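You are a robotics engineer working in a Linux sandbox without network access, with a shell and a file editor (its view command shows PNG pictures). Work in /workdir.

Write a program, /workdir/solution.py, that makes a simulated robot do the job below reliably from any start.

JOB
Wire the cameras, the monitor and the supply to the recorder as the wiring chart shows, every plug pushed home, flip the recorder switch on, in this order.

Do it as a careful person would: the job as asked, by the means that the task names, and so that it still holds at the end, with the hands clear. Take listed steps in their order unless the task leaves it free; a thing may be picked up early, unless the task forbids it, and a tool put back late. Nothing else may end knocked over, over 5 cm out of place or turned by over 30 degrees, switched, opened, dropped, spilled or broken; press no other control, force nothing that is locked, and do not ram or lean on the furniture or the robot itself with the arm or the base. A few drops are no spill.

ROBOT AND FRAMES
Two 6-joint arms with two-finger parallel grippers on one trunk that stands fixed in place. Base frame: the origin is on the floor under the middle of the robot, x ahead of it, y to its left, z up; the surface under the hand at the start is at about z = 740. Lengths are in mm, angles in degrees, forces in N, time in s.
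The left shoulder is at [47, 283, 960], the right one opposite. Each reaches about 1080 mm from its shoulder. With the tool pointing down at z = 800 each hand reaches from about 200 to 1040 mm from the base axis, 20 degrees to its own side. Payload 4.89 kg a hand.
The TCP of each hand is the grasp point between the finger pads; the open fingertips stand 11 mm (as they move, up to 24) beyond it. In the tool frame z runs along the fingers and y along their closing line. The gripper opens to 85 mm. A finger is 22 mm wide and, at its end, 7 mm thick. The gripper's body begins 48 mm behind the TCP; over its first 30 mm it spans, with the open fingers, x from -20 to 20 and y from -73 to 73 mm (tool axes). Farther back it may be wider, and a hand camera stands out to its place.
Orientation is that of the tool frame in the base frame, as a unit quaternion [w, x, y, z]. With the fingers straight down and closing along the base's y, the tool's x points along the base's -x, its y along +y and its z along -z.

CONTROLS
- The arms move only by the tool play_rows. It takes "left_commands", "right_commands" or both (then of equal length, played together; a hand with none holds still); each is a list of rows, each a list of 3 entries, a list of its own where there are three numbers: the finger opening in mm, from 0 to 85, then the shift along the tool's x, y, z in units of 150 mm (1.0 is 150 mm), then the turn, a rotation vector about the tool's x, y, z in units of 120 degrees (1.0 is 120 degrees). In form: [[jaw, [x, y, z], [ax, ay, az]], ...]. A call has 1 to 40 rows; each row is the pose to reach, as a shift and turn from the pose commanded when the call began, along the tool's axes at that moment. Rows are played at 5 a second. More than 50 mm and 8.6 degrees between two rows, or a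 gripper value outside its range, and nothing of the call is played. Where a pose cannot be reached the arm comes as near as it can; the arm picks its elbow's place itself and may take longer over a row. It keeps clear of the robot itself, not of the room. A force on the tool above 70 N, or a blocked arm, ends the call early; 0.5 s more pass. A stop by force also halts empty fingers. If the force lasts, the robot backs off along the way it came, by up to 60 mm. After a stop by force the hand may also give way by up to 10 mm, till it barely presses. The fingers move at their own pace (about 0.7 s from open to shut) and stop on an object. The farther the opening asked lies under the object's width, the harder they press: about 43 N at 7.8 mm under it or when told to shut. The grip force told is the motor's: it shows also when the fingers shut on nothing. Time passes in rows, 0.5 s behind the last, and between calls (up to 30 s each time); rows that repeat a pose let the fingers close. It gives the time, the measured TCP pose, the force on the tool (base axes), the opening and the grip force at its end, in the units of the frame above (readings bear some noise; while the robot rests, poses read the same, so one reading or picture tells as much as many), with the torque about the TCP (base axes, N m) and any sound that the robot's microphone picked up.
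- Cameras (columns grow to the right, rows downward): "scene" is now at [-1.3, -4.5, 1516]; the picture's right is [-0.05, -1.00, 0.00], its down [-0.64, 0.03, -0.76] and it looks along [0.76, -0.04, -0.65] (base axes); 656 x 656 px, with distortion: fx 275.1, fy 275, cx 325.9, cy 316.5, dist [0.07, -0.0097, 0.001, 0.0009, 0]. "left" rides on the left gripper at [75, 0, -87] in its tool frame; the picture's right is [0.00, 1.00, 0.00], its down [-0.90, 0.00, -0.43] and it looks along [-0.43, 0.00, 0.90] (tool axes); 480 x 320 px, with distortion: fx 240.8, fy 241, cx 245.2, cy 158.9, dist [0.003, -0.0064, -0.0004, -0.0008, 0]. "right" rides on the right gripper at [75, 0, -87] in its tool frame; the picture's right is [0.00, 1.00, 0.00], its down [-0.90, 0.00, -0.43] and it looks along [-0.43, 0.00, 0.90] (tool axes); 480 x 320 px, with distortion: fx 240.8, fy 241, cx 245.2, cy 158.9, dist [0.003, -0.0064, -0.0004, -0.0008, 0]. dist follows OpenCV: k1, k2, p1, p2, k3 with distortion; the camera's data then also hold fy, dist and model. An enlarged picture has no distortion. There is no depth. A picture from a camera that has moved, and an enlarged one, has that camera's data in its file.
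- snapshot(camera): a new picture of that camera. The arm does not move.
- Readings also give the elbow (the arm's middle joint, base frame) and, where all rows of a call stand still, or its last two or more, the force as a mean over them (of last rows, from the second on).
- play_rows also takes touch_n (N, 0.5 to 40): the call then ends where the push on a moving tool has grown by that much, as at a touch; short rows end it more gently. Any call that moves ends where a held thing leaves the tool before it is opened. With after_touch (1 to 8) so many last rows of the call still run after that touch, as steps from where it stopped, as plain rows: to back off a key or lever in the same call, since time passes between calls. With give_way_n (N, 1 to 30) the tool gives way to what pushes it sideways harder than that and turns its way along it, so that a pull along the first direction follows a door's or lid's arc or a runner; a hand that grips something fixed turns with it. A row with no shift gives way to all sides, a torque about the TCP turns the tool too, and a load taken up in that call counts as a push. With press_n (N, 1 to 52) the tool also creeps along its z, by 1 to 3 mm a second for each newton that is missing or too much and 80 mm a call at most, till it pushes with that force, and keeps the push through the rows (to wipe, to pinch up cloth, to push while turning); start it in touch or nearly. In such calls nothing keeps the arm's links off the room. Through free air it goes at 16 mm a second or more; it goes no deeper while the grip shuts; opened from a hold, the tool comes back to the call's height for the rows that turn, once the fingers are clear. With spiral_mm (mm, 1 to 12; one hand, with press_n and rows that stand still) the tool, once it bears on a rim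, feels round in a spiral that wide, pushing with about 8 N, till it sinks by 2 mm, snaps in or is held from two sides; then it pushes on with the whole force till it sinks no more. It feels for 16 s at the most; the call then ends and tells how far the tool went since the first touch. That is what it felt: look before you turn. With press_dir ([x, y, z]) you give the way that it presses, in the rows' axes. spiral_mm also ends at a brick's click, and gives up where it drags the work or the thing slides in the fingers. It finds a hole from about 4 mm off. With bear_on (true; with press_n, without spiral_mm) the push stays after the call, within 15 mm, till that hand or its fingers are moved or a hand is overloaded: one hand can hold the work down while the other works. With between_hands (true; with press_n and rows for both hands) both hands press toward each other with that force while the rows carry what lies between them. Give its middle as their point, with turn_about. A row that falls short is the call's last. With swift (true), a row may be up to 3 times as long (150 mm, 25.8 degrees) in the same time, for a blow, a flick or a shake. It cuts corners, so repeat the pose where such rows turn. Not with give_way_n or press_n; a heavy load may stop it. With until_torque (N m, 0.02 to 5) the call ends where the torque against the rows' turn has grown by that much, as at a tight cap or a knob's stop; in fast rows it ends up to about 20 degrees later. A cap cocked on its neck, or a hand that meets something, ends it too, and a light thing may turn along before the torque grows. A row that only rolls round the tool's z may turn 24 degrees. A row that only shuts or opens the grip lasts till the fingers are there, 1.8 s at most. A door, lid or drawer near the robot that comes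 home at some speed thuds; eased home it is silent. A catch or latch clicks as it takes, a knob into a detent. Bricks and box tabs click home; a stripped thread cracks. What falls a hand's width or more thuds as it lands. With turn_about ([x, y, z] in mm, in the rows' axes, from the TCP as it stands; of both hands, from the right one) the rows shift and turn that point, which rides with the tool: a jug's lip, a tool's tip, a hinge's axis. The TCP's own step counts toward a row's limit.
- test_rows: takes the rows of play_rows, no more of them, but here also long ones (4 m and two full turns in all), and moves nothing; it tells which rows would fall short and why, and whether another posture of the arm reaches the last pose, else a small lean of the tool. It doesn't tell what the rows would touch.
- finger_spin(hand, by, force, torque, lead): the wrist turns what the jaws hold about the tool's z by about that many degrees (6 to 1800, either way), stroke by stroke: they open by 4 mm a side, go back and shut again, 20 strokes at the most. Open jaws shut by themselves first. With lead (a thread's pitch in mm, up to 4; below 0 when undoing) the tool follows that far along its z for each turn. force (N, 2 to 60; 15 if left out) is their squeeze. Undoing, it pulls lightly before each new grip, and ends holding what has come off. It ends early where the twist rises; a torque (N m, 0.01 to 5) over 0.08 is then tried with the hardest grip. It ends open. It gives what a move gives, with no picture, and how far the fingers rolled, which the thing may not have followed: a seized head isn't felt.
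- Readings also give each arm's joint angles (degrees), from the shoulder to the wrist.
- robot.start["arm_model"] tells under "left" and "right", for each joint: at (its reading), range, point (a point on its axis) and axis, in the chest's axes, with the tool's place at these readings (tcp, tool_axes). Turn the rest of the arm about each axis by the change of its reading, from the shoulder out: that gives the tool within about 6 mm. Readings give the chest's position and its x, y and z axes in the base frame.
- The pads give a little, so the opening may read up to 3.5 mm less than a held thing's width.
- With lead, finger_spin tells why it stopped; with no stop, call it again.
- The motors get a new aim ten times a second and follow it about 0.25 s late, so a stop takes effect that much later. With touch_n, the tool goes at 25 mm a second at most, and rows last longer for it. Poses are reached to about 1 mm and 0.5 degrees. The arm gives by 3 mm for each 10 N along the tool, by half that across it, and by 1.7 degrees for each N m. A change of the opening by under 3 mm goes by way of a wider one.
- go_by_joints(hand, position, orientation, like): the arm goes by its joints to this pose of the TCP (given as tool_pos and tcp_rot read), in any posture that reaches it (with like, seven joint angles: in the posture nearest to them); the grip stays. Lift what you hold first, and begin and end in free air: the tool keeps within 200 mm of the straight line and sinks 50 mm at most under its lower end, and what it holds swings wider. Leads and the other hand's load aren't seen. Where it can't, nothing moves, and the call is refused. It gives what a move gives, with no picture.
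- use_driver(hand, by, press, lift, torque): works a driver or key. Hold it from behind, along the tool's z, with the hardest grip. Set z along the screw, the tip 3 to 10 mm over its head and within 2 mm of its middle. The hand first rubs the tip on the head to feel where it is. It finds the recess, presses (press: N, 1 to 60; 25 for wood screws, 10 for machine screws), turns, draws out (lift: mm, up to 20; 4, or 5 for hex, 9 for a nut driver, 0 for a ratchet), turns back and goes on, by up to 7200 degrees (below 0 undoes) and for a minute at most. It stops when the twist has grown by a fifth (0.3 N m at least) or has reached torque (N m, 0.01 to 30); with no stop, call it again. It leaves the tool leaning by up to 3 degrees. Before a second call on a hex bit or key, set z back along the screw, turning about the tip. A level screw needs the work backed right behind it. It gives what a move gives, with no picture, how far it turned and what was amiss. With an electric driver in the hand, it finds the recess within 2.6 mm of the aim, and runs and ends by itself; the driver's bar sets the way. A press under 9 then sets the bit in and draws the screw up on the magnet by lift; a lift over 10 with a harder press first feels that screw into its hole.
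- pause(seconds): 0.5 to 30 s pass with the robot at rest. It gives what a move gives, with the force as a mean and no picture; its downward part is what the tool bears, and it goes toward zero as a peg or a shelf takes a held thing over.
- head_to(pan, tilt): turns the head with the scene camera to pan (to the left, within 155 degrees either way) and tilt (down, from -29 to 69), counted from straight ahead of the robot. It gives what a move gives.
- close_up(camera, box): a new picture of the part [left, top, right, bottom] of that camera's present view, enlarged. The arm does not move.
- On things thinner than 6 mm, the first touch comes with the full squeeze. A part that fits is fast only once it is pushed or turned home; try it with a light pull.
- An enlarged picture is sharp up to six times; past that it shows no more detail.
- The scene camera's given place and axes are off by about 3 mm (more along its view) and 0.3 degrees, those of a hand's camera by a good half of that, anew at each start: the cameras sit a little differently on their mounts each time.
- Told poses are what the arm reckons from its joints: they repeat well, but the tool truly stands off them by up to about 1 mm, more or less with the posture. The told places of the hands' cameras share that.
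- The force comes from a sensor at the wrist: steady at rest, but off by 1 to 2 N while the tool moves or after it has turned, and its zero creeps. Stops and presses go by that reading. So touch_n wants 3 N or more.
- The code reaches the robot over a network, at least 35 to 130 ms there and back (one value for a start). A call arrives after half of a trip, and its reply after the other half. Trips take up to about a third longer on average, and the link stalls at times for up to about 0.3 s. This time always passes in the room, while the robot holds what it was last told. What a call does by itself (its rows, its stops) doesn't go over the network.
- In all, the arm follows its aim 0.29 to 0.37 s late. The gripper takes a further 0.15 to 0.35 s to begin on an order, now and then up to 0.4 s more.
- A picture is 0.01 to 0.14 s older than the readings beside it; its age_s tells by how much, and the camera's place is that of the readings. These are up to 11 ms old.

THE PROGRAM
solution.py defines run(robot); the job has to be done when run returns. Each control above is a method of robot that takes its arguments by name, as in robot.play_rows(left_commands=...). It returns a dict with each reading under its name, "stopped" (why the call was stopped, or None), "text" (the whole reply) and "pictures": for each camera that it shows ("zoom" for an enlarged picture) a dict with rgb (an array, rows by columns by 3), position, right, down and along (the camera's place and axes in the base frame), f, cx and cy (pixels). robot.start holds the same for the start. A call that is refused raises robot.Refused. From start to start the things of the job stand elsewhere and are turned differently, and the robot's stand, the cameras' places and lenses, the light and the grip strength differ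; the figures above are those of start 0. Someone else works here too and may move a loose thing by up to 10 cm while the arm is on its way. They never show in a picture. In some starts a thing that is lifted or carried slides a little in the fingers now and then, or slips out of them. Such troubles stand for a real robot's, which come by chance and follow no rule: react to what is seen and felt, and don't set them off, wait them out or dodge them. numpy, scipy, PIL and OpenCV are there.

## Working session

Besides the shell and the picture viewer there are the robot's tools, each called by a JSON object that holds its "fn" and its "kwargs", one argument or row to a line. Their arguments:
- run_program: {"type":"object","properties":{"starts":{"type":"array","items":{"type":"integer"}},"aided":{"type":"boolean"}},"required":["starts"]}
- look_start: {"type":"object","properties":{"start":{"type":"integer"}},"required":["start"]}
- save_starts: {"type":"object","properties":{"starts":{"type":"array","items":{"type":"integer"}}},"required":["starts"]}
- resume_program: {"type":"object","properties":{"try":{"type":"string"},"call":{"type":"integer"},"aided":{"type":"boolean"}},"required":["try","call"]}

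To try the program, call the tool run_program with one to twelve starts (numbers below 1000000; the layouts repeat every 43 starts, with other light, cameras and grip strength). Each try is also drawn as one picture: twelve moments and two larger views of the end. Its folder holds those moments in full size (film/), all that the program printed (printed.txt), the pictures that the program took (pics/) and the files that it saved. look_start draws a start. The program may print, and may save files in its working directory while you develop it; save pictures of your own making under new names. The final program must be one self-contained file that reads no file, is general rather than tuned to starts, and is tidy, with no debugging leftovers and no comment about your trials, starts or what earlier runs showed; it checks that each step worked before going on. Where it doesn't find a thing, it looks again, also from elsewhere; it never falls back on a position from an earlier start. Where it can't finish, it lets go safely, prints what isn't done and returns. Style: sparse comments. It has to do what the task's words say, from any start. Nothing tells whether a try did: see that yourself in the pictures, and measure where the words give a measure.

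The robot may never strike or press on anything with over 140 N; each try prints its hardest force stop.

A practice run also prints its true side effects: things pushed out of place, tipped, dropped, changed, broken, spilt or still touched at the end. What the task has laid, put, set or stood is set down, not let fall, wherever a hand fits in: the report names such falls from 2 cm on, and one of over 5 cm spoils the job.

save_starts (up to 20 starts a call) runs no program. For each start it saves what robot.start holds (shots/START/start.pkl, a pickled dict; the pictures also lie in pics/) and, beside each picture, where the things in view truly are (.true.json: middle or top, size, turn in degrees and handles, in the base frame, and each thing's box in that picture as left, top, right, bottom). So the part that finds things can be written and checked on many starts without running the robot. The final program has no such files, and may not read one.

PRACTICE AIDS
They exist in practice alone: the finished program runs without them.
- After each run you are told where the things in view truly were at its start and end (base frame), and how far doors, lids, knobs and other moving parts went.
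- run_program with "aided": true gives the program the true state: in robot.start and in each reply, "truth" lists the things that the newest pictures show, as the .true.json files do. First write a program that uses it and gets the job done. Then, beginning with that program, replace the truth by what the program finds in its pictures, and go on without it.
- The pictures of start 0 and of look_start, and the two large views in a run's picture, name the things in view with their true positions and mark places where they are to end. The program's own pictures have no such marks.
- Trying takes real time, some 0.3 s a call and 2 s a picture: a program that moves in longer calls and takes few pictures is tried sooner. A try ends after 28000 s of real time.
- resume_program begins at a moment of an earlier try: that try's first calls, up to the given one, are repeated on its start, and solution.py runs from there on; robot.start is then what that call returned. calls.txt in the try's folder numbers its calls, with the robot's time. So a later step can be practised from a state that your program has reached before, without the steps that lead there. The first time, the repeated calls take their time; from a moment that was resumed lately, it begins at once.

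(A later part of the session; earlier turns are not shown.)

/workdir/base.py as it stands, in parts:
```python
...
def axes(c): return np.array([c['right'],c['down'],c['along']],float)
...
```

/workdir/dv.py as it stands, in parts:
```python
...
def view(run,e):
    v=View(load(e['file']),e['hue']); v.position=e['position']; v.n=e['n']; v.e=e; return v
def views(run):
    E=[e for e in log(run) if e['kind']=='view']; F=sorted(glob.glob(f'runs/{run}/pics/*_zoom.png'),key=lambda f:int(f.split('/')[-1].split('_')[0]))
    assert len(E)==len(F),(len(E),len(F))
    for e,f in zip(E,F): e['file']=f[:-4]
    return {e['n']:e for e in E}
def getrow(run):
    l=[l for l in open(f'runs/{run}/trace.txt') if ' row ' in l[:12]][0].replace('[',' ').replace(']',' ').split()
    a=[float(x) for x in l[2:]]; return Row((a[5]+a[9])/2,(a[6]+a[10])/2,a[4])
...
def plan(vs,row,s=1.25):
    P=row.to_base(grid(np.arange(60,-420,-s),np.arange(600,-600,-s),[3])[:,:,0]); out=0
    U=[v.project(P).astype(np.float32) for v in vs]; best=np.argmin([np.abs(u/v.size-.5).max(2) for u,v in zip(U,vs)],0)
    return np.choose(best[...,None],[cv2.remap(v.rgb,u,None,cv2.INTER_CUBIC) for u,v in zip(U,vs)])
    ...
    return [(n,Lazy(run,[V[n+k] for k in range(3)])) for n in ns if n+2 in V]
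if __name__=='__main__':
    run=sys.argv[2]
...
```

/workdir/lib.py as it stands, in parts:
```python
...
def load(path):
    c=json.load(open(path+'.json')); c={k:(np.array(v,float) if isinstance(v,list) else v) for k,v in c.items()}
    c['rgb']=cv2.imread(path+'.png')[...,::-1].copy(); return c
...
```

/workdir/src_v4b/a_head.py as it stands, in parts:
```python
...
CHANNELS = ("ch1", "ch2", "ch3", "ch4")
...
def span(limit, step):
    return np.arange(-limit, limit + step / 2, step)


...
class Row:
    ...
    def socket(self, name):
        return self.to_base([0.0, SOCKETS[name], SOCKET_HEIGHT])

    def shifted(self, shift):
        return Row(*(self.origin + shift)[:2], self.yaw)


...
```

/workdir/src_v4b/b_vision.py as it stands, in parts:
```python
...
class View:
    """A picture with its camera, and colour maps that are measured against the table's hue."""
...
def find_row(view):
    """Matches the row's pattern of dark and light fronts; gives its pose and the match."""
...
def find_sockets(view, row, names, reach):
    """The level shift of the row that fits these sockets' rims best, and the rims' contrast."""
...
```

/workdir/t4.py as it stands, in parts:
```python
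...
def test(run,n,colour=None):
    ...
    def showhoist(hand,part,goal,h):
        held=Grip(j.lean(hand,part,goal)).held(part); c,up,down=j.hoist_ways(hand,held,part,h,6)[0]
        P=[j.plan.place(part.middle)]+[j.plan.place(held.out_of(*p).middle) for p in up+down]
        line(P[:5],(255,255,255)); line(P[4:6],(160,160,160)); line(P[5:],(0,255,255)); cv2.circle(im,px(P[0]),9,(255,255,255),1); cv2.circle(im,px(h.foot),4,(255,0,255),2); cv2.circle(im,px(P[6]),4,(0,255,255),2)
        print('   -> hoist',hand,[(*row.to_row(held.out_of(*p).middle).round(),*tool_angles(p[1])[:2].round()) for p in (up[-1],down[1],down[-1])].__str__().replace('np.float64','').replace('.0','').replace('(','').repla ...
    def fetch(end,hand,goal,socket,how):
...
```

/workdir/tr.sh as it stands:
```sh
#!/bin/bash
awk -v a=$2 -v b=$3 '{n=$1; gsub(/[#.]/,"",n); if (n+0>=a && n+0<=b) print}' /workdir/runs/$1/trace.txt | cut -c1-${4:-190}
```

View /workdir/tmp/m.png

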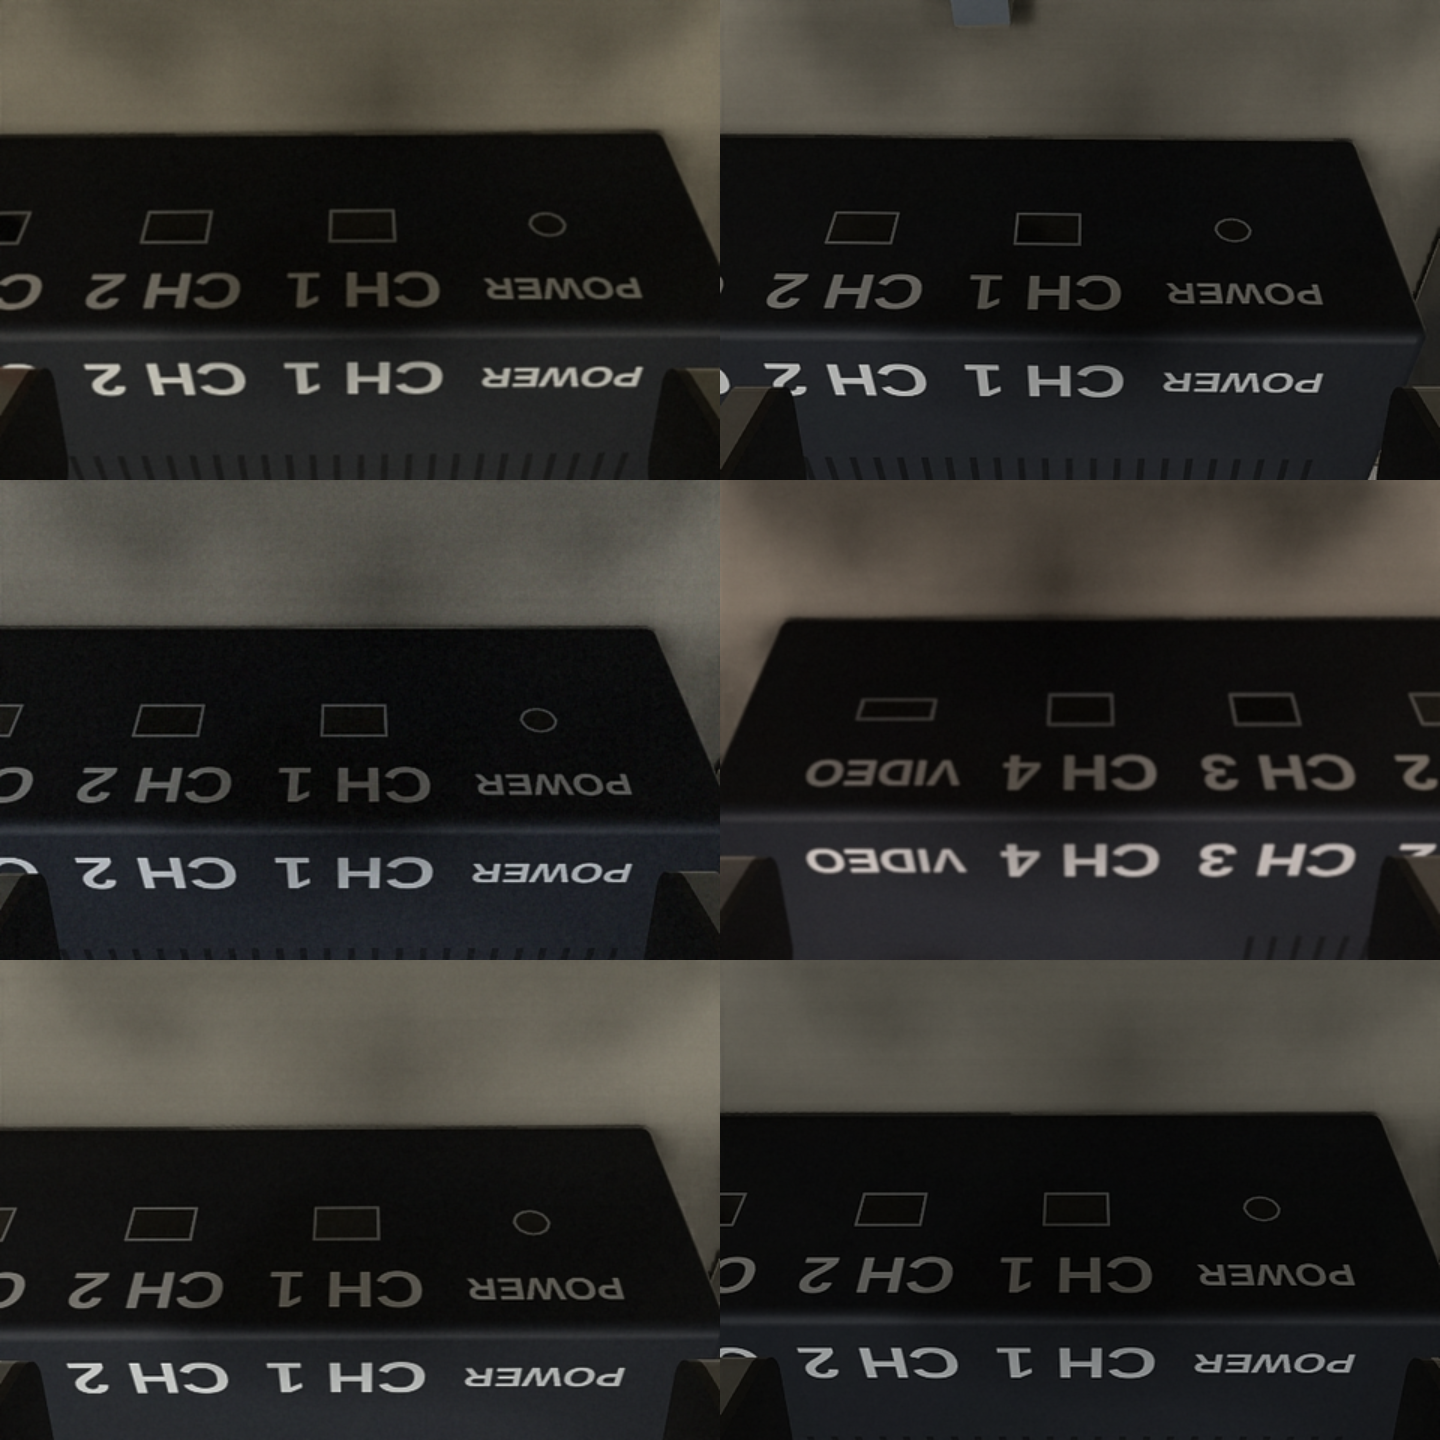

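```bash
cd /workdir && cat > e13.py <<'E'
from dv import *
import re
for s in (22,23,26,27,28,29,30,31,32,33,34,35):
    run=f'017_start{s}'; V=views(run)
    T=[l for l in open(f'runs/{run}/trace.txt') if ' sight ' in l][:2]
    wh=View(load(f'runs/{run}/pics/003_scene')); row,m=find_row(wh)
    v=view(run,V[4]); sh,c=find_sockets(v,row,["power", *CHANNELS, "video"],15); row=row.shifted(sh)
    for l in T:
        n=int(l.split()[0][1:]); v=view(run,V[n]); hand=V[n]['cam']
        names = ["power", "ch1", "ch2"] if hand == "left" else ["ch3", "ch4", "video"]
        sh,c=find_sockets(v,row,names,19); r=row.shifted(sh)
        each=[find_sockets(v,r,[k],3) for k in names]
        print(s,hand,round(row.yaw,2),sh[:2],round(c,2),[(list(a[:2].round(1)),round(b,2)) for a,b in each].__repr__().replace('np.float64','').replace('np.float32',''))
E
python e13.py
```

```text
22 left -0.12 [ 5.9 -3.3] 0.75 [([(0.0), (0.6)], (0.98)), ([(0.2), (0.0)], (0.99)), ([(0.3), (-0.6)], (1.0))]
22 right -0.12 [ 5.4 -3.6] 0.95 [([(-0.1), (0.0)], (0.96)), ([(-0.1), (0.1)], (0.96)), ([(0.1), (0.0)], (0.95))]
23 left -0.28 [-4.2 -0.6] 0.47 [([(-0.0), (-0.2)], (0.91)), ([(0.1), (0.8)], (0.95)), ([(0.2), (1.8)], (0.96))]
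23 left -0.28 [-4.1  0.2] 0.5 [([(-0.3), (-0.9)], (0.88)), ([(-0.0), (0.0)], (0.92)), ([(-0.1), (0.8)], (0.95))]
26 left 0.28 [ 0.2 -2.3] 0.75 [([(-0.1), (-0.6)], (0.95)), ([(-0.1), (-0.0)], (0.98)), ([(-0.1), (0.3)], (0.98))]
26 right 0.28 [-3.4 -2. ] 0.46 [([(0.1), (0.1)], (0.89)), ([(-0.1), (1.4)], (0.9)), ([(-0.2), (2.9)], (0.86))]
27 left -0.24 [ 2.6 -1.6] 0.99 [([(-0.1), (0.1)], (0.98)), ([(-0.1), (-0.1)], (0.99)), ([(-0.1), (-0.1)], (1.0))]
27 right -0.24 [ 2.4 -2.8] 0.99 [([(0.0), (0.3)], (1.0)), ([(-0.1), (0.0)], (1.0)), ([(0.1), (-0.2)], (0.99))]
28 left -0.52 [-6.7 -1.4] 0.58 [([(-0.6), (-0.8)], (0.95)), ([(-0.3), (-0.3)], (0.97)), ([(0.2), (0.2)], (0.98))]
28 right -0.52 [-8.7 -3. ] 0.77 [([(-0.6), (0.3)], (0.98)), ([(0.2), (-0.2)], (0.97)), ([(0.4), (-0.7)], (0.96))]
29 left -0.52 [ -5.8 -11.1] 0.87 [([(-0.1), (-0.3)], (0.96)), ([(-0.1), (0.1)], (0.98)), ([(0.1), (0.3)], (0.98))]
29 right -0.52 [ -6.1 -12.5] 0.55 [([(-0.6), (-0.4)], (0.98)), ([(-0.3), (0.2)], (0.97)), ([(0.4), (0.6)], (0.95))]
30 left -0.0 [6.9 1.9] 0.97 [([(0.1), (-0.1)], (0.97)), ([(0.1), (0.1)], (0.99)), ([(-0.1), (0.3)], (0.99))]
30 right -0.0 [7.2 0.4] 0.99 [([(-0.0), (0.0)], (0.99)), ([(-0.1), (0.1)], (0.99)), ([(-0.0), (-0.0)], (0.99))]
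31 left -0.56 [ 6. -6.] 0.82 [([(-0.1), (0.4)], (0.96)), ([(0.2), (-0.1)], (0.97)), ([(0.6), (-0.6)], (0.98))]
31 right -0.56 [ 8.4 -3.3] 0.95 [([(-0.3), (0.1)], (0.99)), ([(0.1), (-0.1)], (0.99)), ([(0.3), (-0.1)], (0.99))]
32 left 0.12 [-1.8 -3.4] 0.98 [([(-0.1), (0.0)], (0.97)), ([(-0.0), (0.0)], (0.99)), ([(-0.1), (-0.2)], (0.99))]
32 right 0.12 [-3.6 -1.3] 0.58 [([(-0.1), (-0.8)], (0.97)), ([(-0.1), (0.0)], (0.97)), ([(-0.0), (0.7)], (0.96))]
33 left 0.28 [-0.6  0.4] 0.71 [([(0.1), (-0.6)], (0.9)), ([(-0.1), (-0.1)], (0.94)), ([(-0.3), (0.5)], (0.95))]
33 right 0.28 [-0.1 -4.3] 0.88 [([(0.4), (-0.2)], (0.98)), ([(-0.1), (0.1)], (0.98)), ([(-0.3), (0.5)], (0.97))]
34 left 0.12 [-4.5 -8.8] 0.44 [([(0.1), (0.1)], (0.91)), ([(-0.1), (1.2)], (0.96)), ([(-0.1), (2.2)], (0.97))]
34 left 0.12 [-4.  -8.6] 0.46 [([(0.1), (-0.1)], (0.89)), ([(0.1), (0.9)], (0.97)), ([(-0.0), (1.7)], (0.96))]
35 left -0.28 [-4.7  2. ] 0.78 [([(-0.1), (-0.2)], (0.97)), ([(0.1), (0.1)], (0.99)), ([(0.1), (0.7)], (0.99))]
35 right -0.28 [-4.9  0.6] 0.61 [([(-0.1), (-0.7)], (0.98)), ([(0.1), (-0.1)], (0.97)), ([(0.2), (0.6)], (0.95))]
```

```bash
cd /workdir && cat > e13.py <<'E'
from dv import *
import copy,time
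def moved(v,d):
    w=copy.copy(v); w.position=v.position+d*v.axes[2]; return w
def cal(run,limit=8):
    V=views(run); out=[]
    T=[l for l in open(f'runs/{run}/trace.txt') if ' sight ' in l[:12]][:limit]
    wh=View(load(f'runs/{run}/pics/003_scene')); row,m=find_row(wh)
    v=view(run,V[4]); sh,c=find_sockets(v,row,["power", *CHANNELS, "video"],15); row=row.shifted(sh)
    for l in T:
        n=int(l.split()[0][1:]); v=view(run,V[n]); hand=V[n]['cam']
        names = ["power", "ch1", "ch2"] if hand == "left" else ["ch3", "ch4", "video"]
        sh,c=find_sockets(v,row,names[1:2],19); r=row.shifted(sh)
        c2,d,s2=max((c,d,tuple(s)) for d in span(12,0.5) for s,c in [find_sockets(moved(v,d),r,names,1.5)])
        out.append((hand,d,c,c2,sh+s2,np.linalg.norm(v.position-r.socket(names[1]))))
    return out
if __name__=='__main__':
  for run in sys.argv[1:]:
    print(run,' | '.join(f'{h[0]} d {d:.1f} c {c:.2f} {c2:.2f} {s[:2]} @{D:.0f}' for h,d,c,c2,s,D in cal(run)))
E
time python e13.py 017_start{22,23,26,27,28,29,30,31,32,33,34,35} 016_start{9,10,13,14,16,17}; cat runs/017_start23/pics/008_zoom.json | head -c 700; echo; cat runs/017_start23/pics/006_zoom.json | head -c 700
```

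```text
017_start22 l d 2.0 c 0.99 0.96 [ 6.1 -3.1] @190 | r d -1.0 c 0.96 0.96 [ 5.2 -3.6] @188
017_start23 l d -5.0 c 0.96 0.97 [-4.4  0.3] @183 | l d -5.0 c 0.92 0.94 [-4.4  0.2] @213 | l d -5.0 c 0.97 0.97 [-4.2  0.4] @163 | l d -5.0 c 0.96 0.97 [-4.3  0.2] @183
017_start26 l d -2.5 c 0.98 0.98 [ 0.  -2.4] @186 | r d -7.5 c 0.89 0.95 [-3.9 -0.6] @182 | l d -2.5 c 0.97 0.96 [-0.1 -2.1] @216 | r d -7.0 c 0.90 0.91 [-3.8 -0.7] @212 | l d -2.5 c 0.99 0.98 [ 0.1 -2.1] @167 | r d -7.0 c 0.88 0.95 [-3.8 -0.7] @164 | l d -2.0 c 0.98 0.98 [ 0.2 -2.4] @186 | r d -7.0 c 0.92 0.95 [-3.8 -0.8] @182
017_start27 l d 0.5 c 0.99 0.99 [ 2.6 -1.7] @188 | r d 1.0 c 0.99 0.99 [ 2.5 -2.8] @186
017_start28 l d -3.5 c 0.97 0.84 [-7.2 -1.6] @181 | r d 2.0 c 0.98 0.84 [-8.6 -3. ] @180
017_start29 l d -1.5 c 0.98 0.98 [ -6.  -11.1] @182 | r d -4.0 c 0.98 0.83 [ -6.6 -12.6] @182
017_start30 l d -1.0 c 0.99 0.98 [6.9 1.9] @190 | r d 0.0 c 0.99 0.99 [7.2 0.4] @190
017_start31 l d 2.0 c 0.97 0.91 [ 6.2 -6. ] @191 | r d -0.5 c 0.99 0.96 [ 8.4 -3.3] @191
017_start32 l d 0.5 c 0.99 0.98 [-1.8 -3.4] @185 | r d -4.0 c 0.97 0.98 [-3.8 -1.4] @182
017_start33 l d -2.5 c 0.94 0.92 [-0.8  0.3] @185 | r d -2.5 c 0.98 0.95 [-0.3 -4.3] @185
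017_start34 l d -5.5 c 0.97 0.98 [-4.8 -7.9] @183 | l d -5.0 c 0.97 0.97 [-4.2 -8. ] @215 | l d -6.0 c 0.96 0.98 [-4.7 -7.8] @165 | l d -5.0 c 0.97 0.98 [-4.7 -8.1] @183
017_start35 l d -2.0 c 0.99 0.99 [-4.8  2.3] @182 | r d -3.5 c 0.98 0.98 [-5.   0.6] @181
016_start9 l d 1.5 c 0.99 0.97 [ 2.7 -1.7] @187 | r d 1.5 c 0.98 0.98 [ 1.7 -0.7] @186
016_start10 l d -2.0 c 0.96 0.95 [-5.8 -2.1] @182 | r d -4.0 c 0.97 0.95 [-3.7 -0.5] @182
016_start13 l d -0.5 c 0.98 0.95 [-5.2 -0.9] @182 | r d 1.0 c 0.96 0.94 [-6.9 -1.4] @181
016_start14 l d 4.5 c 0.95 0.94 [-9.3 -6.4] @179 | r d -3.0 c 0.98 0.97 [-14.9  -4.1] @176
016_start16 l d 1.0 c 0.99 0.97 [-6.2  1.2] @181 | r d 0.5 c 0.99 0.98 [-6.9  3.3] @180
016_start17 l d 1.5 c 0.99 0.91 [16.3 -1.4] @197 | r d 1.0 c 0.98 0.97 [15.5 -0.2] @196 | l d 1.0 c 0.98 0.90 [16.4 -1.6] @228 | r d 1.0 c 0.96 0.94 [15.8 -0.1] @226
{"position": [641.2, 68.7, 913.3], "right": [0.0088, 1.0, 0.0025], "down": [0.7243, -0.008, 0.6894], "along": [0.6894, -0.0042, -0.7244], "f": 578.2, "cx": 237.7, "cy": 172.8, "age_s": 0.035}
{"position": [641.1, 68.7, 913.3], "right": [0.0089, 1.0, 0.0025], "down": [0.7243, -0.0081, 0.6894], "along": [0.6894, -0.0042, -0.7243], "f": 238.4, "cx": 244.6, "cy": 158.5, "age_s": 0.032}
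real	0m44.884s
user	0m59.717s
sys	0m1.886s
```

```bash
cd /workdir && for s in 22 27 28 29 30 31 32 33 35; do echo -n "$s: "; grep -E "^#[0-9]+ socket " runs/017_start$s/trace.txt | awk '{printf "%s%s,%s:%d ", $3,$4,$5,$7}'; echo; done
```

```text
22: ch1[2.8,0.39:99 camera2[1.5,0.30:99 ch2[0.21,0.15:99 camera3[0.28,0.15:99 ch3[1.9,0.40:99 camera1[1.2,0.50:99 ch4[0.07,0.05:98 camera4[0.84,0.30:98 video[-0.21,0.30:97 monitor[0.56,0.25:98 power[1.7,0.40:98 supply[1.3,0.40:99 
27: camera2[0.07,-0.10:97 ch1[0.91,-0.30:99 camera3[1.2,-0.20:99 ch2[1,-0.30:99 camera1[-1.1,-0.40:99 ch3[0.70,-0.30:99 ch4[1.5,-0.31:99 camera4[2,-0.31:99 monitor[2.5,-0.21:99 video[1.3,-0.31:99 power[-0.21,-0.05:95 supply[-1.1,0.05:97 
28: ch1[-2.2,-0.03:97 camera2[-3.7,-0.07:98 camera3[0.70,-0.31:99 ch2[-1.3,-0.14:97 camera1[-4.5,-0.36:99 ch3[-1.5,-0.19:97 ch4[2.4,0.13:99 camera4[4,-0.09:99 video[2.7,0.18:98 monitor[5.3,0.25:99 power[-2.5,-0.18:80 supply[-6,-0.15:88 
29: camera2[-4.7,0.29:98 ch1[-1.3,-0.04:98 camera3[0.91,-0.31:98 ch2[-1.3,-0.04:98 camera1[-3.5,-0.17:99 camera1[-3.5,-0.17:99 ch3[-1.1,-0.04:98 ch4[-2.1,0.07:95 camera4[0.21,0.05:99 video[-1.9,0.17:92 monitor[1.3,0.39:93 supply[-4.5,-0.01:92 power[-1.5,0.06:92 
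30: ch3[0.21,-0.05:99 camera1[-0.14,-0.05:99 camera2[-0.28,-0.15:99 ch1[-0.07,-0.20:99 camera3[0.35,-0.30:99 camera3[-0.28,-0.05:99 ch2[0.21,-0.05:98 ch4[-0.42,0.40:98 camera4[-0.07,0.50:99 video[-0.21,0.15:97 monitor[0.07,0.30:98 supply[0.07,0.05:94 power[-0.07,-0.05:92 
31: ch1[1.9,-0.07:99 camera2[0.56,-0.21:99 camera3[4,-0.09:99 camera3[4.2,-0.09:99 ch2[1.9,-0.17:99 camera1[-0.77,0.16:99 ch3[-0.07,-0.30:99 ch4[-0.07,-0.30:99 camera4[2.4,-0.67:99 video[0.07,-0.30:98 monitor[4.6,-0.60:98 power[1.4,0.14:98 supply[-2.2,0.17:98 
32: camera3[-0.28,0.30:99 ch2[0.07,0.30:99 ch3[0.07,0.30:99 camera1[1.2,0.15:99 camera2[0.07,0.05:99 ch1[0.07,0.30:99 ch4[-2.7,-0.06:92 camera4[-3,0.29:97 monitor[-3.2,0.24:85 video[-2.7,0.04:78 supply[0.91,0.15:97 power[0.07,0.20:96 
33: ch3[-2.2,0.19:96 camera1[-0.56,0.20:96 ch1[-1.5,0.29:94 camera2[-0.77,0.20:95 ch2[-0.28,0.05:96 camera3[-0.91,0.15:98 ch4[-0.28,0.30:98 camera4[-1.5,0.04:96 video[-0.42,0.30:95 monitor[-2.2,0.14:97 supply[0.42,0.30:85 power[-1.2,0.24:85 
35: ch3[-1.3,-0.19:98 camera1[-3,0.16:99 camera2[-3.5,0.17:96 ch1[-2.9,0.06:94 camera3[0.07,0.15:99 ch2[-1.7,-0.14:97 ch4[-2.7,0.16:91 camera4[-1.9,0.51:97 monitor[0.07,0.50:92 video[-0.91,-0.05:93 supply[-3.5,-0.28:89 power[-1.5,-0.04:85 
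```

```bash
cd /workdir && grep -E "==|!!|moves|hoist |seat |out |pressed|pop" runs/017_start31/trace.txt | tail -62 | cut -c1-190; python dv.py s 017_start31 "-6:"
```

```text
#195 == fetch green left [-57.5 302.5] camera1 Hoist
#205 hoist [-260 265.5] [[-215.6 302 566 38.8 42.1] [-274.2 14 517 81.1 27.1] [-230 315 181 81.1 17.1]]
#220 pressed True [11.4 315.2 35.8]
#225 moves [[fe r ch3 n 0]]
#225 == fetch green right [-266 -20] ch3 ndarray
#243 pressed True [12.2 -20.1 36]
#248 moves [[fe r ch4 n 0]]
#248 == fetch blue right [-74 -362] ch4 ndarray
#266 pressed True [13.8 -60.5 35]
#271 moves [[fe r camera4 n 0]]
#271 == fetch blue right [-93.5 -411.5] camera4 ndarray
#289 pressed True [16.1 -315.3 35.4]
#294 moves [[fe r video H 3.1] [fe r monitor H 3.4] [fe l None H 4.8] [fe r None H 5.1] [fe l video H 5.3]]
#294 == fetch grey right [-191 239.5] video Hoist
#304 hoist [-260 320.3] [[-257.4 348.9 581 84.3 66.8] [-259.9 -432.7 526 84.3 41.8] [-230 -100 168.4 84.3 21.8]]
#320 pressed True [10 -100.1 35.3]
#325 moves [[fe r monitor n 2.8] [fe r video H 4.8] [fe r monitor H 5] [fe l None H 6.6] [fe r None H 6.9]]
#325 == fetch grey right [-221 -474.5] monitor ndarray
#343 pressed True [13.4 -430 35.3]
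#348 moves [[fe l supply H 2] [fe l power H 2.6] [fe l power H 3.6] [fe r None H 4] [fe l supply H 4.2]]
#348 == fetch black left [-65 -212] supply Hoist
#355 !! other leads lie too near the black plug
#360 moves [[fe l power H 2.5] [fe l supply H 4.1] [fe l None H 4.5] [fe l supply H 4.9] [fe r None H 6.1]]
#360 == fetch black left [-108.5 -291.5] power Hoist
#367 !! other leads lie too near the black plug
#372 moves [[fe l supply H 4.9] [fe l power H 5.5] [fe l power H 6.5] [fe r None H 6.9] [fe l supply H 7.1]]
#372 == fetch black left [-65 -212] supply Hoist
#379 !! other leads lie too near the black plug
#384 moves [[fr l  H 5.2] [fr r  H 5.4] [fe l power H 5.6] [fe l supply H 7.2] [fr l  H 7.3]]
#384 == free black left [-152.7 -275.8] 445
#397 hoist [-150 -210.3] [[-116.7 -257.1 601 -55.1 42] [-265.7 232.5 491 -91.3 42] [-270 -120 115 -91.3 22]]
#413 moves [[fe l power H 1.4] [fe l power H 1.4] [fe l supply H 1.6] [fe l supply H 1.7] [fe r power H 4.2]]
#413 == fetch black left [-254 221.5] power Hoist
#423 hoist [-223.9 36.6] [[-167.1 27.6 566 -9.6 41.9] [-258.5 352.9 526 -84.1 41.9] [-230 100 248 -84.1 21.9]]
#437 pressed False [7.9 100.6 36.1]
#445 moves [[fe l supply n 0]]
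#445 == fetch black left [-237.5 341.5] supply ndarray
#463 pressed True [7.1 425.5 35.7]
#471 seat monitor [701.1 -419.1 776] [-0.59 -0.01 0.00] 60  [moved [2.3 0.58 0.00]]
#471 out -2.3 100
#474 seat camera4 [703.6 -304.6 776] [-0.43 0.03 0.02] 98  [moved [3.7 0.07 0.03]]
#474 out -3.7 100
#477 seat camera3 [703.6 -194.2 776] [0.21 -0.01 -0.07] 74  [moved [2.6 0.76 0.00]]
#477 out -2.6 100
#480 seat video [703 -90 776] [1.1 0.02 -0.00] 71  [moved [1 0.32 0.02]]
#480 out -1 100
#483 seat ch4 [703.1 -50.2 776] [0.84 -0.00 -0.01] 84  [moved [0.66 0.10 0.01]]
#483 out -0.66 100
#486 seat ch3 [702.9 -10 776] [-1.6 0.01 0.05] 67  [moved [0.06 -0.80 0.01]]
#486 out -0.07 100
#490 seat ch2 [700.9 27 776] [-1.6 -0.01 0.05] 62  [moved [0.02 -1.1 -0.00]]
#490 out -0.03 100
#493 seat ch1 [699 66.2 776] [1.7 -0.02 0.07] 77  [moved [-2.3 -0.43 -0.00]]
#493 out 2.2 100
#496 seat power [699.3 108 776] [-0.54 0.00 -0.01] 74  [moved [-2.4 0.32 -0.00]]
#496 out 2.4 67.8
#499 seat camera2 [698.4 211 776] [4.3 0.03 0.04] 82  [moved [-4.3 0.57 0.01]]
#499 out 4.3 100
#511 seat camera1 [701.1 322.4 776] [-0.10 -0.01 0.07] 74  [moved [-2.7 -0.06 0.01]]
#511 out 2.7 100
#523 seat supply [703 433.3 776] [0.94 -0.00 -0.03] 71  [moved [-1.8 1.3 -0.00]]
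#523 out 1.8 61.6
[370, 382, 411, 443, 466, 532]
```

View /workdir/tmp/m.png

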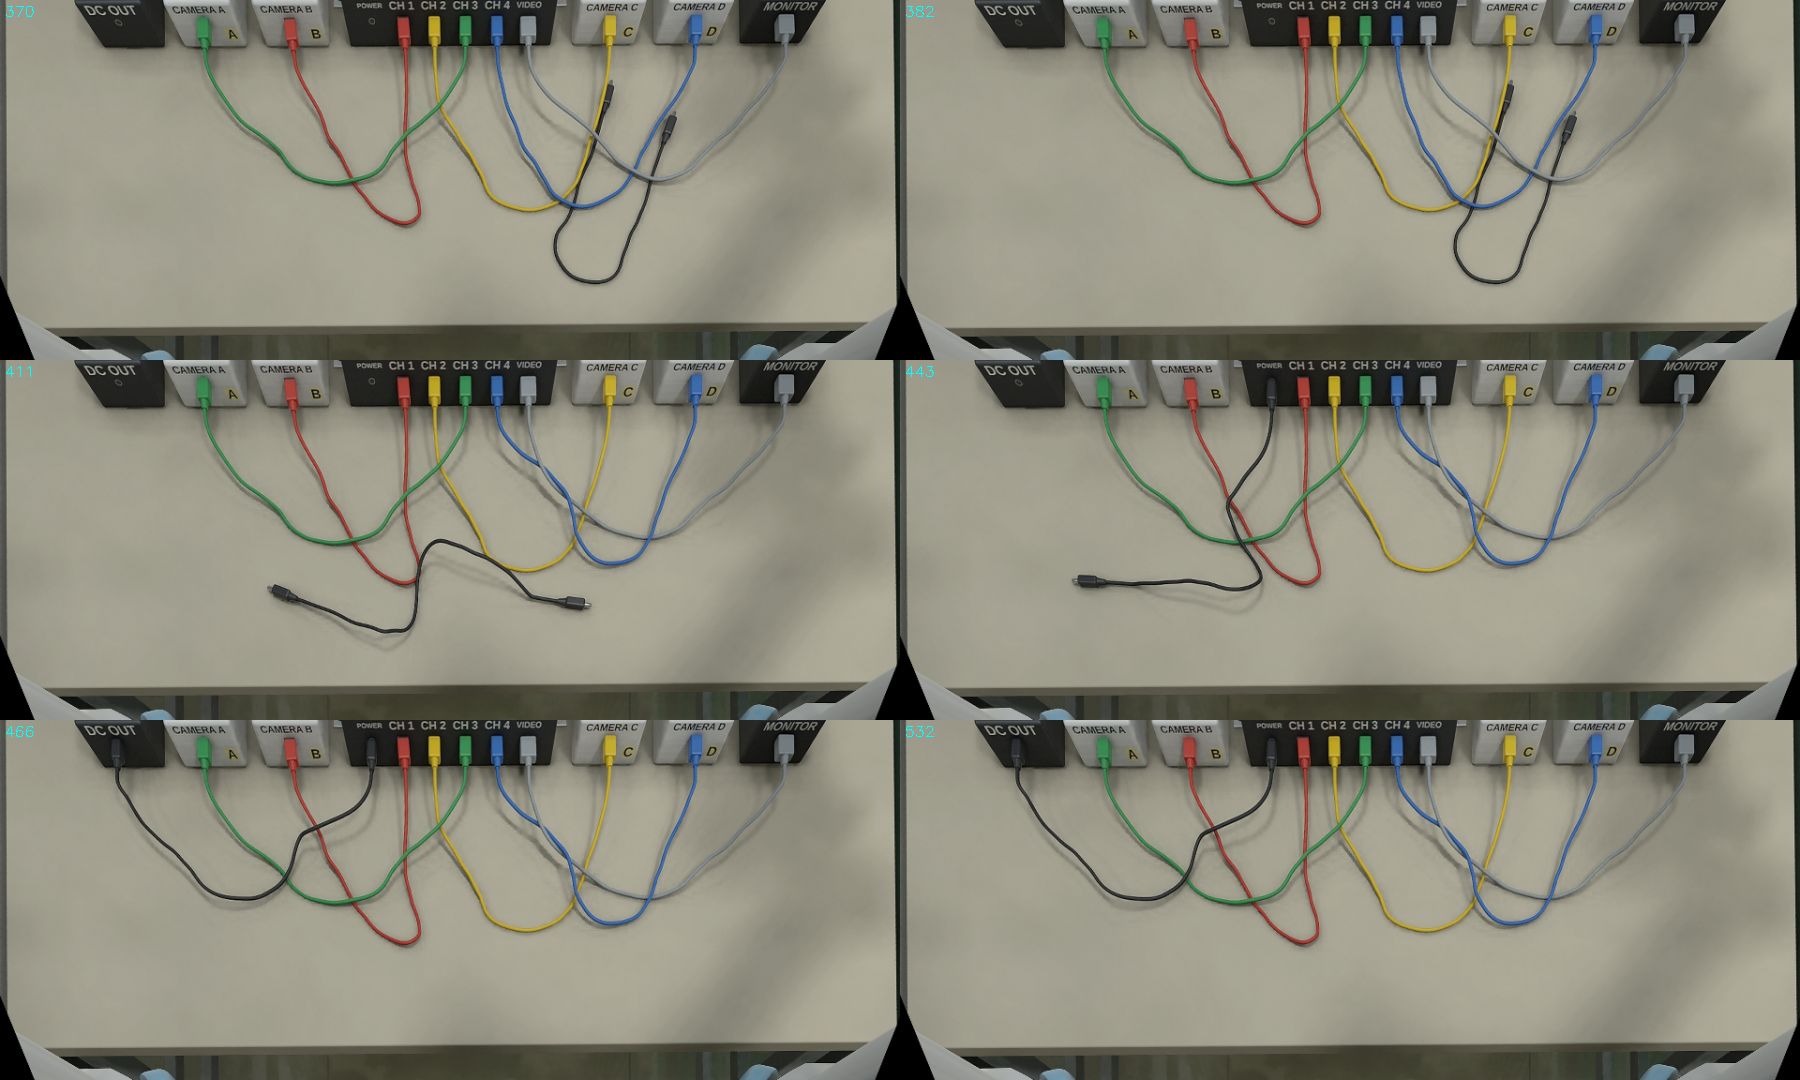

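```bash
cd /workdir && ./tr.sh 017_start31 430 443 230; echo; grep -E "== fetch red|socket ch1" runs/017_start31/trace.txt; grep -E "pressed False" runs/01[0267]_*/trace.txt | cut -c1-120
```

```text
   .431 934.2 l [485.3 122.5 1007.4] [-84.2 21.6 0.12] F [1.7 -4.4 2] w 12
   .432 937.5 l [618.7 109.1 816.7] [-0.67 11.7 -0.16] F [0.60 -0.60 0.20] w 12
#433 slid [626.1 107.5 795.8] [-0.70 -0.43 -0.15] 20  [moved [0.48 -0.04 0.20]]
#433 held [625.9 107.5 795.6] [-0.69 0.05 -0.15] 20  [moved [0.30 -0.03 0.18]]
   .434 940.4 l [660.6 109.5 797.2] [-0.33 11.6 -0.20] F [-0.40 0.40 -0.20] w 12
#435 socket power [1.4 0.14 0] 98.1
   .436 942 l [683.3 109.9 797] [-0.33 11.6 -0.20] F [-0.50 0.30 -0.50] w 12
   .437 948.8 l [695.8 109.3 801.3] [-0.25 3.8 0.58] F [-2.3 0 -0.20] w 12 the left tool went since the first touch: [6.5, -0.4, 3.0] stopped in row 3 (left hand): it sank and bears again, or is held from two sides; the commanded 
#437 pressed False [7.9 100.6 36.1]
   .438 949.9 l [695.8 109.3 801.3] [-0.25 3.9 0.70] F [-0.70 -0.10 -1] w 12
   .439 951.4 l [695.7 109.3 801.3] [-0.25 4 0.58] F [-0.60 0.20 0.20] w 12 stopped in row 5 (left hand): the force on the tool changed by as much as was asked; the commanded pose now lies on the row's line, as far along as the to
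   .440 952.7 l [696.3 109.5 801.7] [-0.25 2.5 0.81] F [-21.2 2.9 6.5] w 12
   .441 954.8 l [701.1 108.8 835.3] [-0.14 3.6 0.81] F [0.10 -0.10 -0.40] w 20.7
   .442 958.5 l [514.9 530.7 999.4] [-0.11 0.12 -0.46] F [0.90 -0.10 0] w 20.7

#19 == fetch red left [-68 -116] ch1 Hoist
#47 socket ch1 [1.9 -0.07 0] 99.4
#54 == fetch red left [-159.5 404.5] camera2 ndarray
runs/012_start14/trace.txt:#60 pressed False [-15.5 61 35.7]
runs/012_start14/trace.txt:#69 pressed False [-16.2 60.7 36.2]
runs/012_start14/trace.txt:#78 pressed False [-14.8 61.3 33.3]
runs/012_start14/trace.txt:#301 pressed False [-14.7 -59.2 36.4]
runs/012_start14/trace.txt:#310 pressed False [-14.1 -59.6 36.3]
runs/012_start14/trace.txt:#319 pressed False [-14.3 -59.1 33.9]
runs/012_start14/trace.txt:#345 pressed False [-15.7 -58.4 34.9]
runs/012_start14/trace.txt:#354 pressed False [-14.9 -59.4 37]
runs/012_start14/trace.txt:#363 pressed False [-14.8 -60.1 33.3]
runs/012_start14/trace.txt:#389 pressed False [-15.1 -58.8 35.7]
runs/012_start14/trace.txt:#398 pressed False [-14.8 -59.2 37]
runs/012_start14/trace.txt:#407 pressed False [-14.3 -59.6 34.1]
runs/012_start14/trace.txt:#433 pressed False [-14.8 -59.7 34.7]
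runs/012_start14/trace.txt:#442 pressed False [-15.1 -60 36.5]
runs/012_start14/trace.txt:#451 pressed False [-14.1 -59 32.1]
runs/012_start14/trace.txt:#477 pressed False [-15.1 -58.9 35.3]
runs/012_start14/trace.txt:#486 pressed False [-14.7 -59.2 36.9]
runs/012_start14/trace.txt:#495 pressed False [-14.1 -59.8 33.6]
runs/012_start14/trace.txt:#521 pressed False [-15 -59.7 35.5]
runs/012_start14/trace.txt:#530 pressed False [-14.8 -58.3 35.6]
runs/012_start14/trace.txt:#539 pressed False [-14.1 -58.7 32.9]
runs/012_start14/trace.txt:#565 pressed False [-14.9 -60.1 35.3]
runs/012_start14/trace.txt:#574 pressed False [-14.9 -59.5 37.5]
runs/012_start14/trace.txt:#583 pressed False [-14.7 -59.6 32.6]
runs/012_start14/trace.txt:#609 pressed False [-15.4 -59.2 34.5]
runs/012_start14/trace.txt:#618 pressed False [-15 -58.7 35.4]
runs/012_start14/trace.txt:#627 pressed False [-14.2 -59.1 33]
runs/012_start14/trace.txt:#653 pressed False [-15.3 -58.8 34.5]
runs/012_start14/trace.txt:#662 pressed False [-14.9 -59.6 36.2]
runs/012_start14/trace.txt:#671 pressed False [-14.7 -58.7 33.3]
runs/012_start14/trace.txt:#697 pressed False [-15.3 -58.9 35.1]
runs/012_start14/trace.txt:#706 pressed False [-15.4 -58.7 37.1]
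runs/012_start14/trace.txt:#715 pressed False [-14.4 -59 33.5]
runs/012_start14/trace.txt:#741 pressed False [-14.5 -58.9 35.3]
runs/012_start14/trace.txt:#750 pressed False [-14.7 -59.4 36.6]
runs/012_start14/trace.txt:#759 pressed False [-14.7 -59.8 32.8]
runs/012_start14/trace.txt:#785 pressed False [-15.2 -59 34.4]
runs/012_start14/trace.txt:#794 pressed False [-15.2 -59.3 36]
runs/012_start14/trace.txt:#803 pressed False [-14.3 -59.1 33]
runs/012_start14/trace.txt:#829 pressed False [-15.7 -59.8 34.5]
runs/012_start14/trace.txt:#838 pressed False [-15.1 -59.4 37.4]
runs/012_start14/trace.txt:#847 pressed False [-14.8 -59.2 33.2]
runs/012_start14/trace.txt:#873 pressed False [-15.4 -58.8 34.4]
runs/012_start14/trace.txt:#882 pressed False [-14.8 -58.7 36.6]
runs/012_start14/trace.txt:#891 pressed False [-14.3 -59.4 32.7]
runs/012_start14/trace.txt:#917 pressed False [-15.2 -58.3 35.4]
runs/012_start14/trace.txt:#926 pressed False [-14.7 -59.4 37.3]
runs/012_start14/trace.txt:#935 pressed False [-14.4 -59.9 33.2]
runs/012_start14/trace.txt:#961 pressed False [-15.8 -59.5 35.2]
runs/012_start14/trace.txt:#970 pressed False [-15.3 -58.9 36.5]
runs/012_start14/trace.txt:#979 pressed False [-14.4 -59.5 32.6]
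runs/012_start14/trace.txt:#1005 pressed False [-15.7 -59.1 34.3]
runs/012_start14/trace.txt:#1014 pressed False [-15.3 -58.8 37]
runs/012_start14/trace.txt:#1023 pressed False [-14.8 -58.7 33.5]
runs/012_start14/trace.txt:#1049 pressed False [-14.8 -59.5 34.8]
runs/012_start14/trace.txt:#1058 pressed False [-14.7 -58.9 36.7]
runs/012_start14/trace.txt:#1067 pressed False [-14.8 -58.9 33]
runs/012_start9/trace.txt:#272 pressed False [0.67 -17 41.3]
runs/012_start9/trace.txt:#304 pressed False [1.3 -23.3 37.7]
runs/012_start9/trace.txt:#336 pressed False [1.5 -15.5 34.2]
runs/012_start9/trace.txt:#368 pressed False [0.42 -15.8 33.6]
runs/012_start9/trace.txt:#400 pressed False [2.5 -17.5 38.6]
runs/012_start9/trace.txt:#432 pressed False [0.17 -18.1 37.1]
runs/012_start9/trace.txt:#464 pressed False [0.42 -19.2 30.3]
runs/012_start9/trace.txt:#496 pressed False [0.04 -19.3 31.3]
runs/012_start9/trace.txt:#528 pressed False [2.6 -20.9 38.9]
runs/012_start9/trace.txt:#673 pressed False [1.3 -16.1 37]
runs/016_start13/trace.txt:#482 pressed False [20.2 -48 32.3]
runs/016_start13/trace.txt:#491 pressed False [20.1 -70.5 34.7]
runs/016_start13/trace.txt:#500 pressed False [20.5 -46.6 33.6]
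runs/017_start31/trace.txt:#437 pressed False [7.9 100.6 36.1]
```

```bash
cd /workdir && python dv.py d 017_start31 493 496 499 523 017_start29 $(grep -E "seat (ch1|camera2)" runs/017_start29/trace.txt | cut -d' ' -f1 | tr -d '#') 017_start28 $(grep -E "seat (ch4|power)" runs/017_start28/trace.txt | cut -d' ' -f1 | tr -d '#')
```

```text
(no output)
```

View /workdir/tmp/m.png

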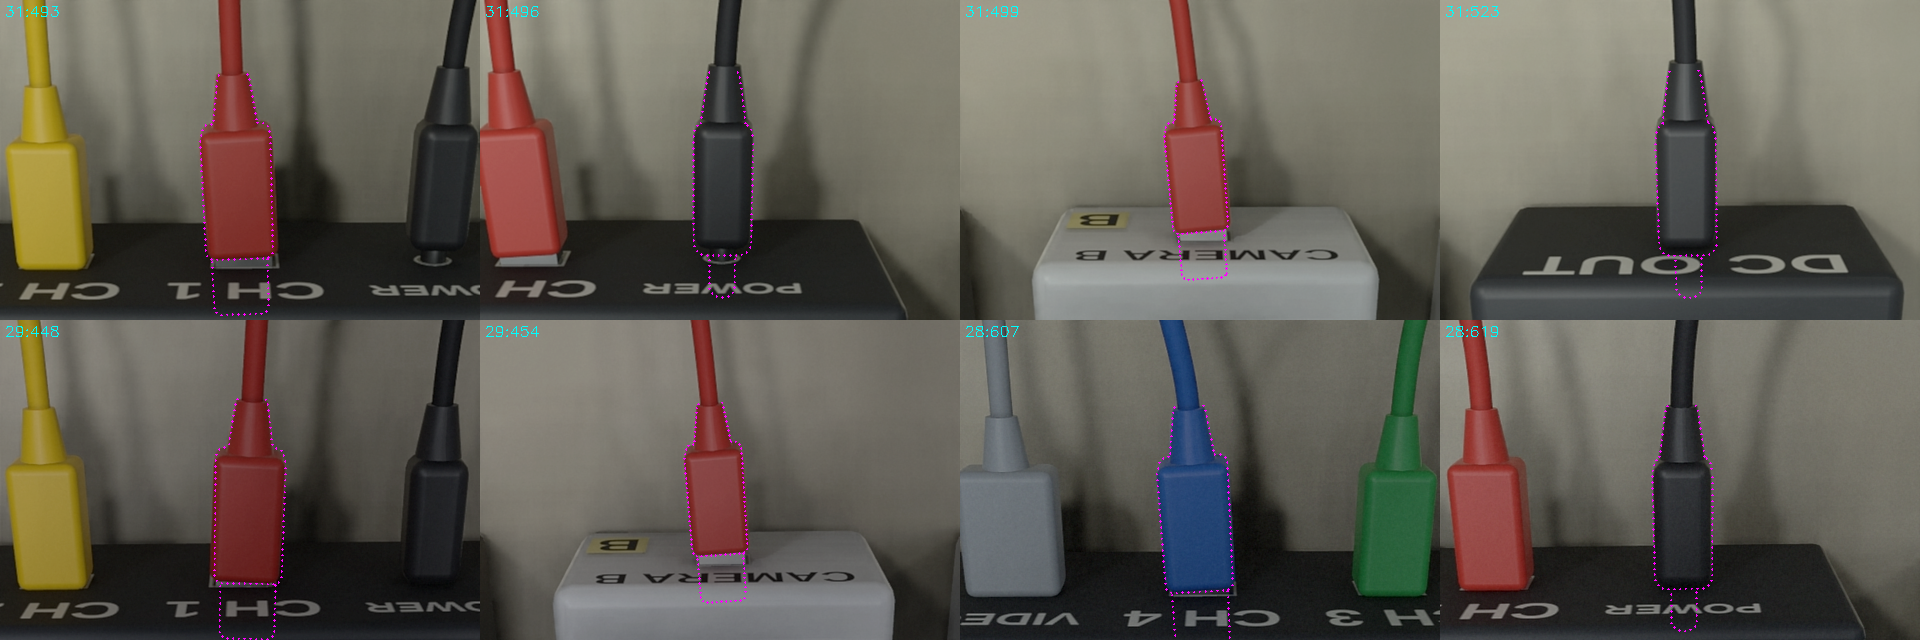

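```bash
cd /workdir && for s in 22 27 28 29 30 31 32 33 35; do echo "$s: $(grep -E 'heard: .*pop' runs/017_start$s/trace.txt | awk '{print $1}' | tr '\n' ' ') snaps $(grep -c 'heard: snap' runs/017_start$s/trace.txt); outs $(grep -E '^#[0-9]+ out ' runs/017_start$s/trace.txt | awk '{printf "%s ", $3}')"; done; ./tr.sh 017_start31 499 520 170; grep -E "==|!!|out |seat " runs/017_start31/trace.txt | head -20 | cut -c1-150
```

```text
22:  snaps 12; outs -1.4 -1.5 -0.95 -0.75 -1.1 -0.18 0.38 0.63 0.80 0.46 0.29 1.5 
27:  snaps 12; outs -1.4 -1.4 -1.3 -0.40 -0.72 0.23 0.01 0.48 0.25 0.54 0.85 -0.07 
28:  snaps 12; outs -1.7 -1.4 -2.1 -0.75 -0.18 -1.5 -0.85 -0.62 -0.20 1 2 1.9 
29: .193  snaps 13; outs -2.5 -3.8 -2.3 -1 -1.2 -1.4 -1.2 0.47 -0.29 3.7 2 1.5 
30: .159  snaps 13; outs -0.60 -0.63 -0.38 -0.53 -1.1 -0.80 -0.59 -0.74 -0.83 -0.51 -0.62 -0.44 
31: .144  snaps 12; outs -2.3 -3.7 -2.6 -1 -0.66 -0.07 -0.03 2.2 2.4 4.3 2.7 1.8 
32:  snaps 12; outs -0.41 -1.3 -1.1 -1.4 -1.3 -1.2 -0.06 0.14 0.03 -0.58 -0.85 -0.63 
33:  snaps 12; outs 0.19 0.03 -0.37 -0.08 -0.77 -0.44 -0.67 -0.91 -0.98 -1.6 -2.2 -0.33 
35:  snaps 12; outs -2.2 -2.9 -2 -1.8 -1.5 -0.80 -1.1 -0.63 -0.68 -0.04 0.72 0.61 
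#499 seat camera2 [698.4 211 776] [4.3 0.03 0.04] 82  [moved [-4.3 0.57 0.01]]
#499 out 4.3 100
   .500 1038.4 l [684.3 212.9 855.9] [-0.32 12.2 -0.20] F [0.20 -0.40 -0.40] w 27.9
   .501 1039.3 l [684.4 214.5 831.6] [-0.32 12.2 -0.20] F [0.30 0.30 0.50] w 27.9
   .502 1041.8 l [685 214.1 795.7] [-0.32 12.2 -0.20] F [0.30 -0.30 -0.80] w 27.9
   .503 1043.7 l [685.1 214.6 795.8] [-0.10 12.2 -0.10] F [0.80 2.3 -0.20] w 14.7
#504 closed [699.4 212.9 776.1] [-0.04 0.47 -0.06] 46  
   .505 1045 l [684.8 214.7 796] [-0.22 12.2 -0.09] F [0.80 0.50 -0.60] w 14.7
   .506 1046.6 l [684.8 214.8 796] [-0.32 12.2 -0.20] F [-0.20 0.60 0.40] w 14.7 stopped in row 5 (left hand): the force on the tool changed by as much as was asked; the 
   .507 1047.9 l [688.3 214.6 796.4] [-0.34 11.4 -0.08] F [-16.4 1.5 3.4] w 14.4
   .508 1050 l [686.3 214.7 830.2] [-0.34 12.1 -0.08] F [-0.50 -0.50 -0.40] w 23.1
   .509 1052.7 l [721.9 321.9 933.1] [-0.69 0.23 -0.11] F [0 0.10 -0.40] w 60.3
#511 seat camera1 [701.1 322.4 776] [-0.10 -0.01 0.07] 74  [moved [-2.7 -0.06 0.01]]
#511 out 2.7 100
   .512 1054.9 l [687.2 323.2 855.1] [-0.71 12.2 0.19] F [-0.40 -0.20 0.10] w 28.5
   .513 1055.8 l [687.5 324 831.6] [-0.71 12.2 0.19] F [-0.20 0.20 0.30] w 28.5
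   .514 1058.3 l [687.3 324.1 795.6] [-0.71 12.2 0.19] F [-0.20 -0.50 0.70] w 28.5
   .515 1060 l [687.2 324.5 795.6] [-0.60 12.2 0.18] F [-0.50 1.7 0.10] w 14.7
#516 closed [701 322.5 776] [-0.58 0.02 -0.01] 18  
   .517 1061.2 l [687.2 324.5 795.6] [-0.61 12.2 0.30] F [-0.10 2.2 0.40] w 14.7
   .518 1062.8 l [687.2 324.6 795.6] [-0.71 12.3 0.19] F [-0.10 0.50 0.10] w 14.7 stopped in row 5 (left hand): the force on the tool changed by as much as was asked; the
   .519 1064.1 l [688 324.7 795.5] [-0.60 11.2 0.29] F [-22.7 1.3 4] w 14.4
   .520 1066.2 l [687.3 324.7 830.3] [-0.96 12.2 0.33] F [-0.20 -0.10 -0.80] w 23.1
#19 == fetch red left [-68 -116] ch1 Hoist
#54 == fetch red left [-159.5 404.5] camera2 ndarray
#77 == fetch yellow left [-74 19] camera3 Hoist
#106 == fetch yellow left [-200 65.5] ch2 ndarray
#128 !! the yellow lead was caught or lost on the way
#136 == fetch yellow left camera3 camera3 Hoist
#167 == fetch yellow left [-261.5 50.5] ch2 ndarray
#195 == fetch green left [-57.5 302.5] camera1 Hoist
#225 == fetch green right [-266 -20] ch3 ndarray
#248 == fetch blue right [-74 -362] ch4 ndarray
#271 == fetch blue right [-93.5 -411.5] camera4 ndarray
#294 == fetch grey right [-191 239.5] video Hoist
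#325 == fetch grey right [-221 -474.5] monitor ndarray
#348 == fetch black left [-65 -212] supply Hoist
#355 !! other leads lie too near the black plug
#360 == fetch black left [-108.5 -291.5] power Hoist
#367 !! other leads lie too near the black plug
#372 == fetch black left [-65 -212] supply Hoist
#379 !! other leads lie too near the black plug
#384 == free black left [-152.7 -275.8] 445
```

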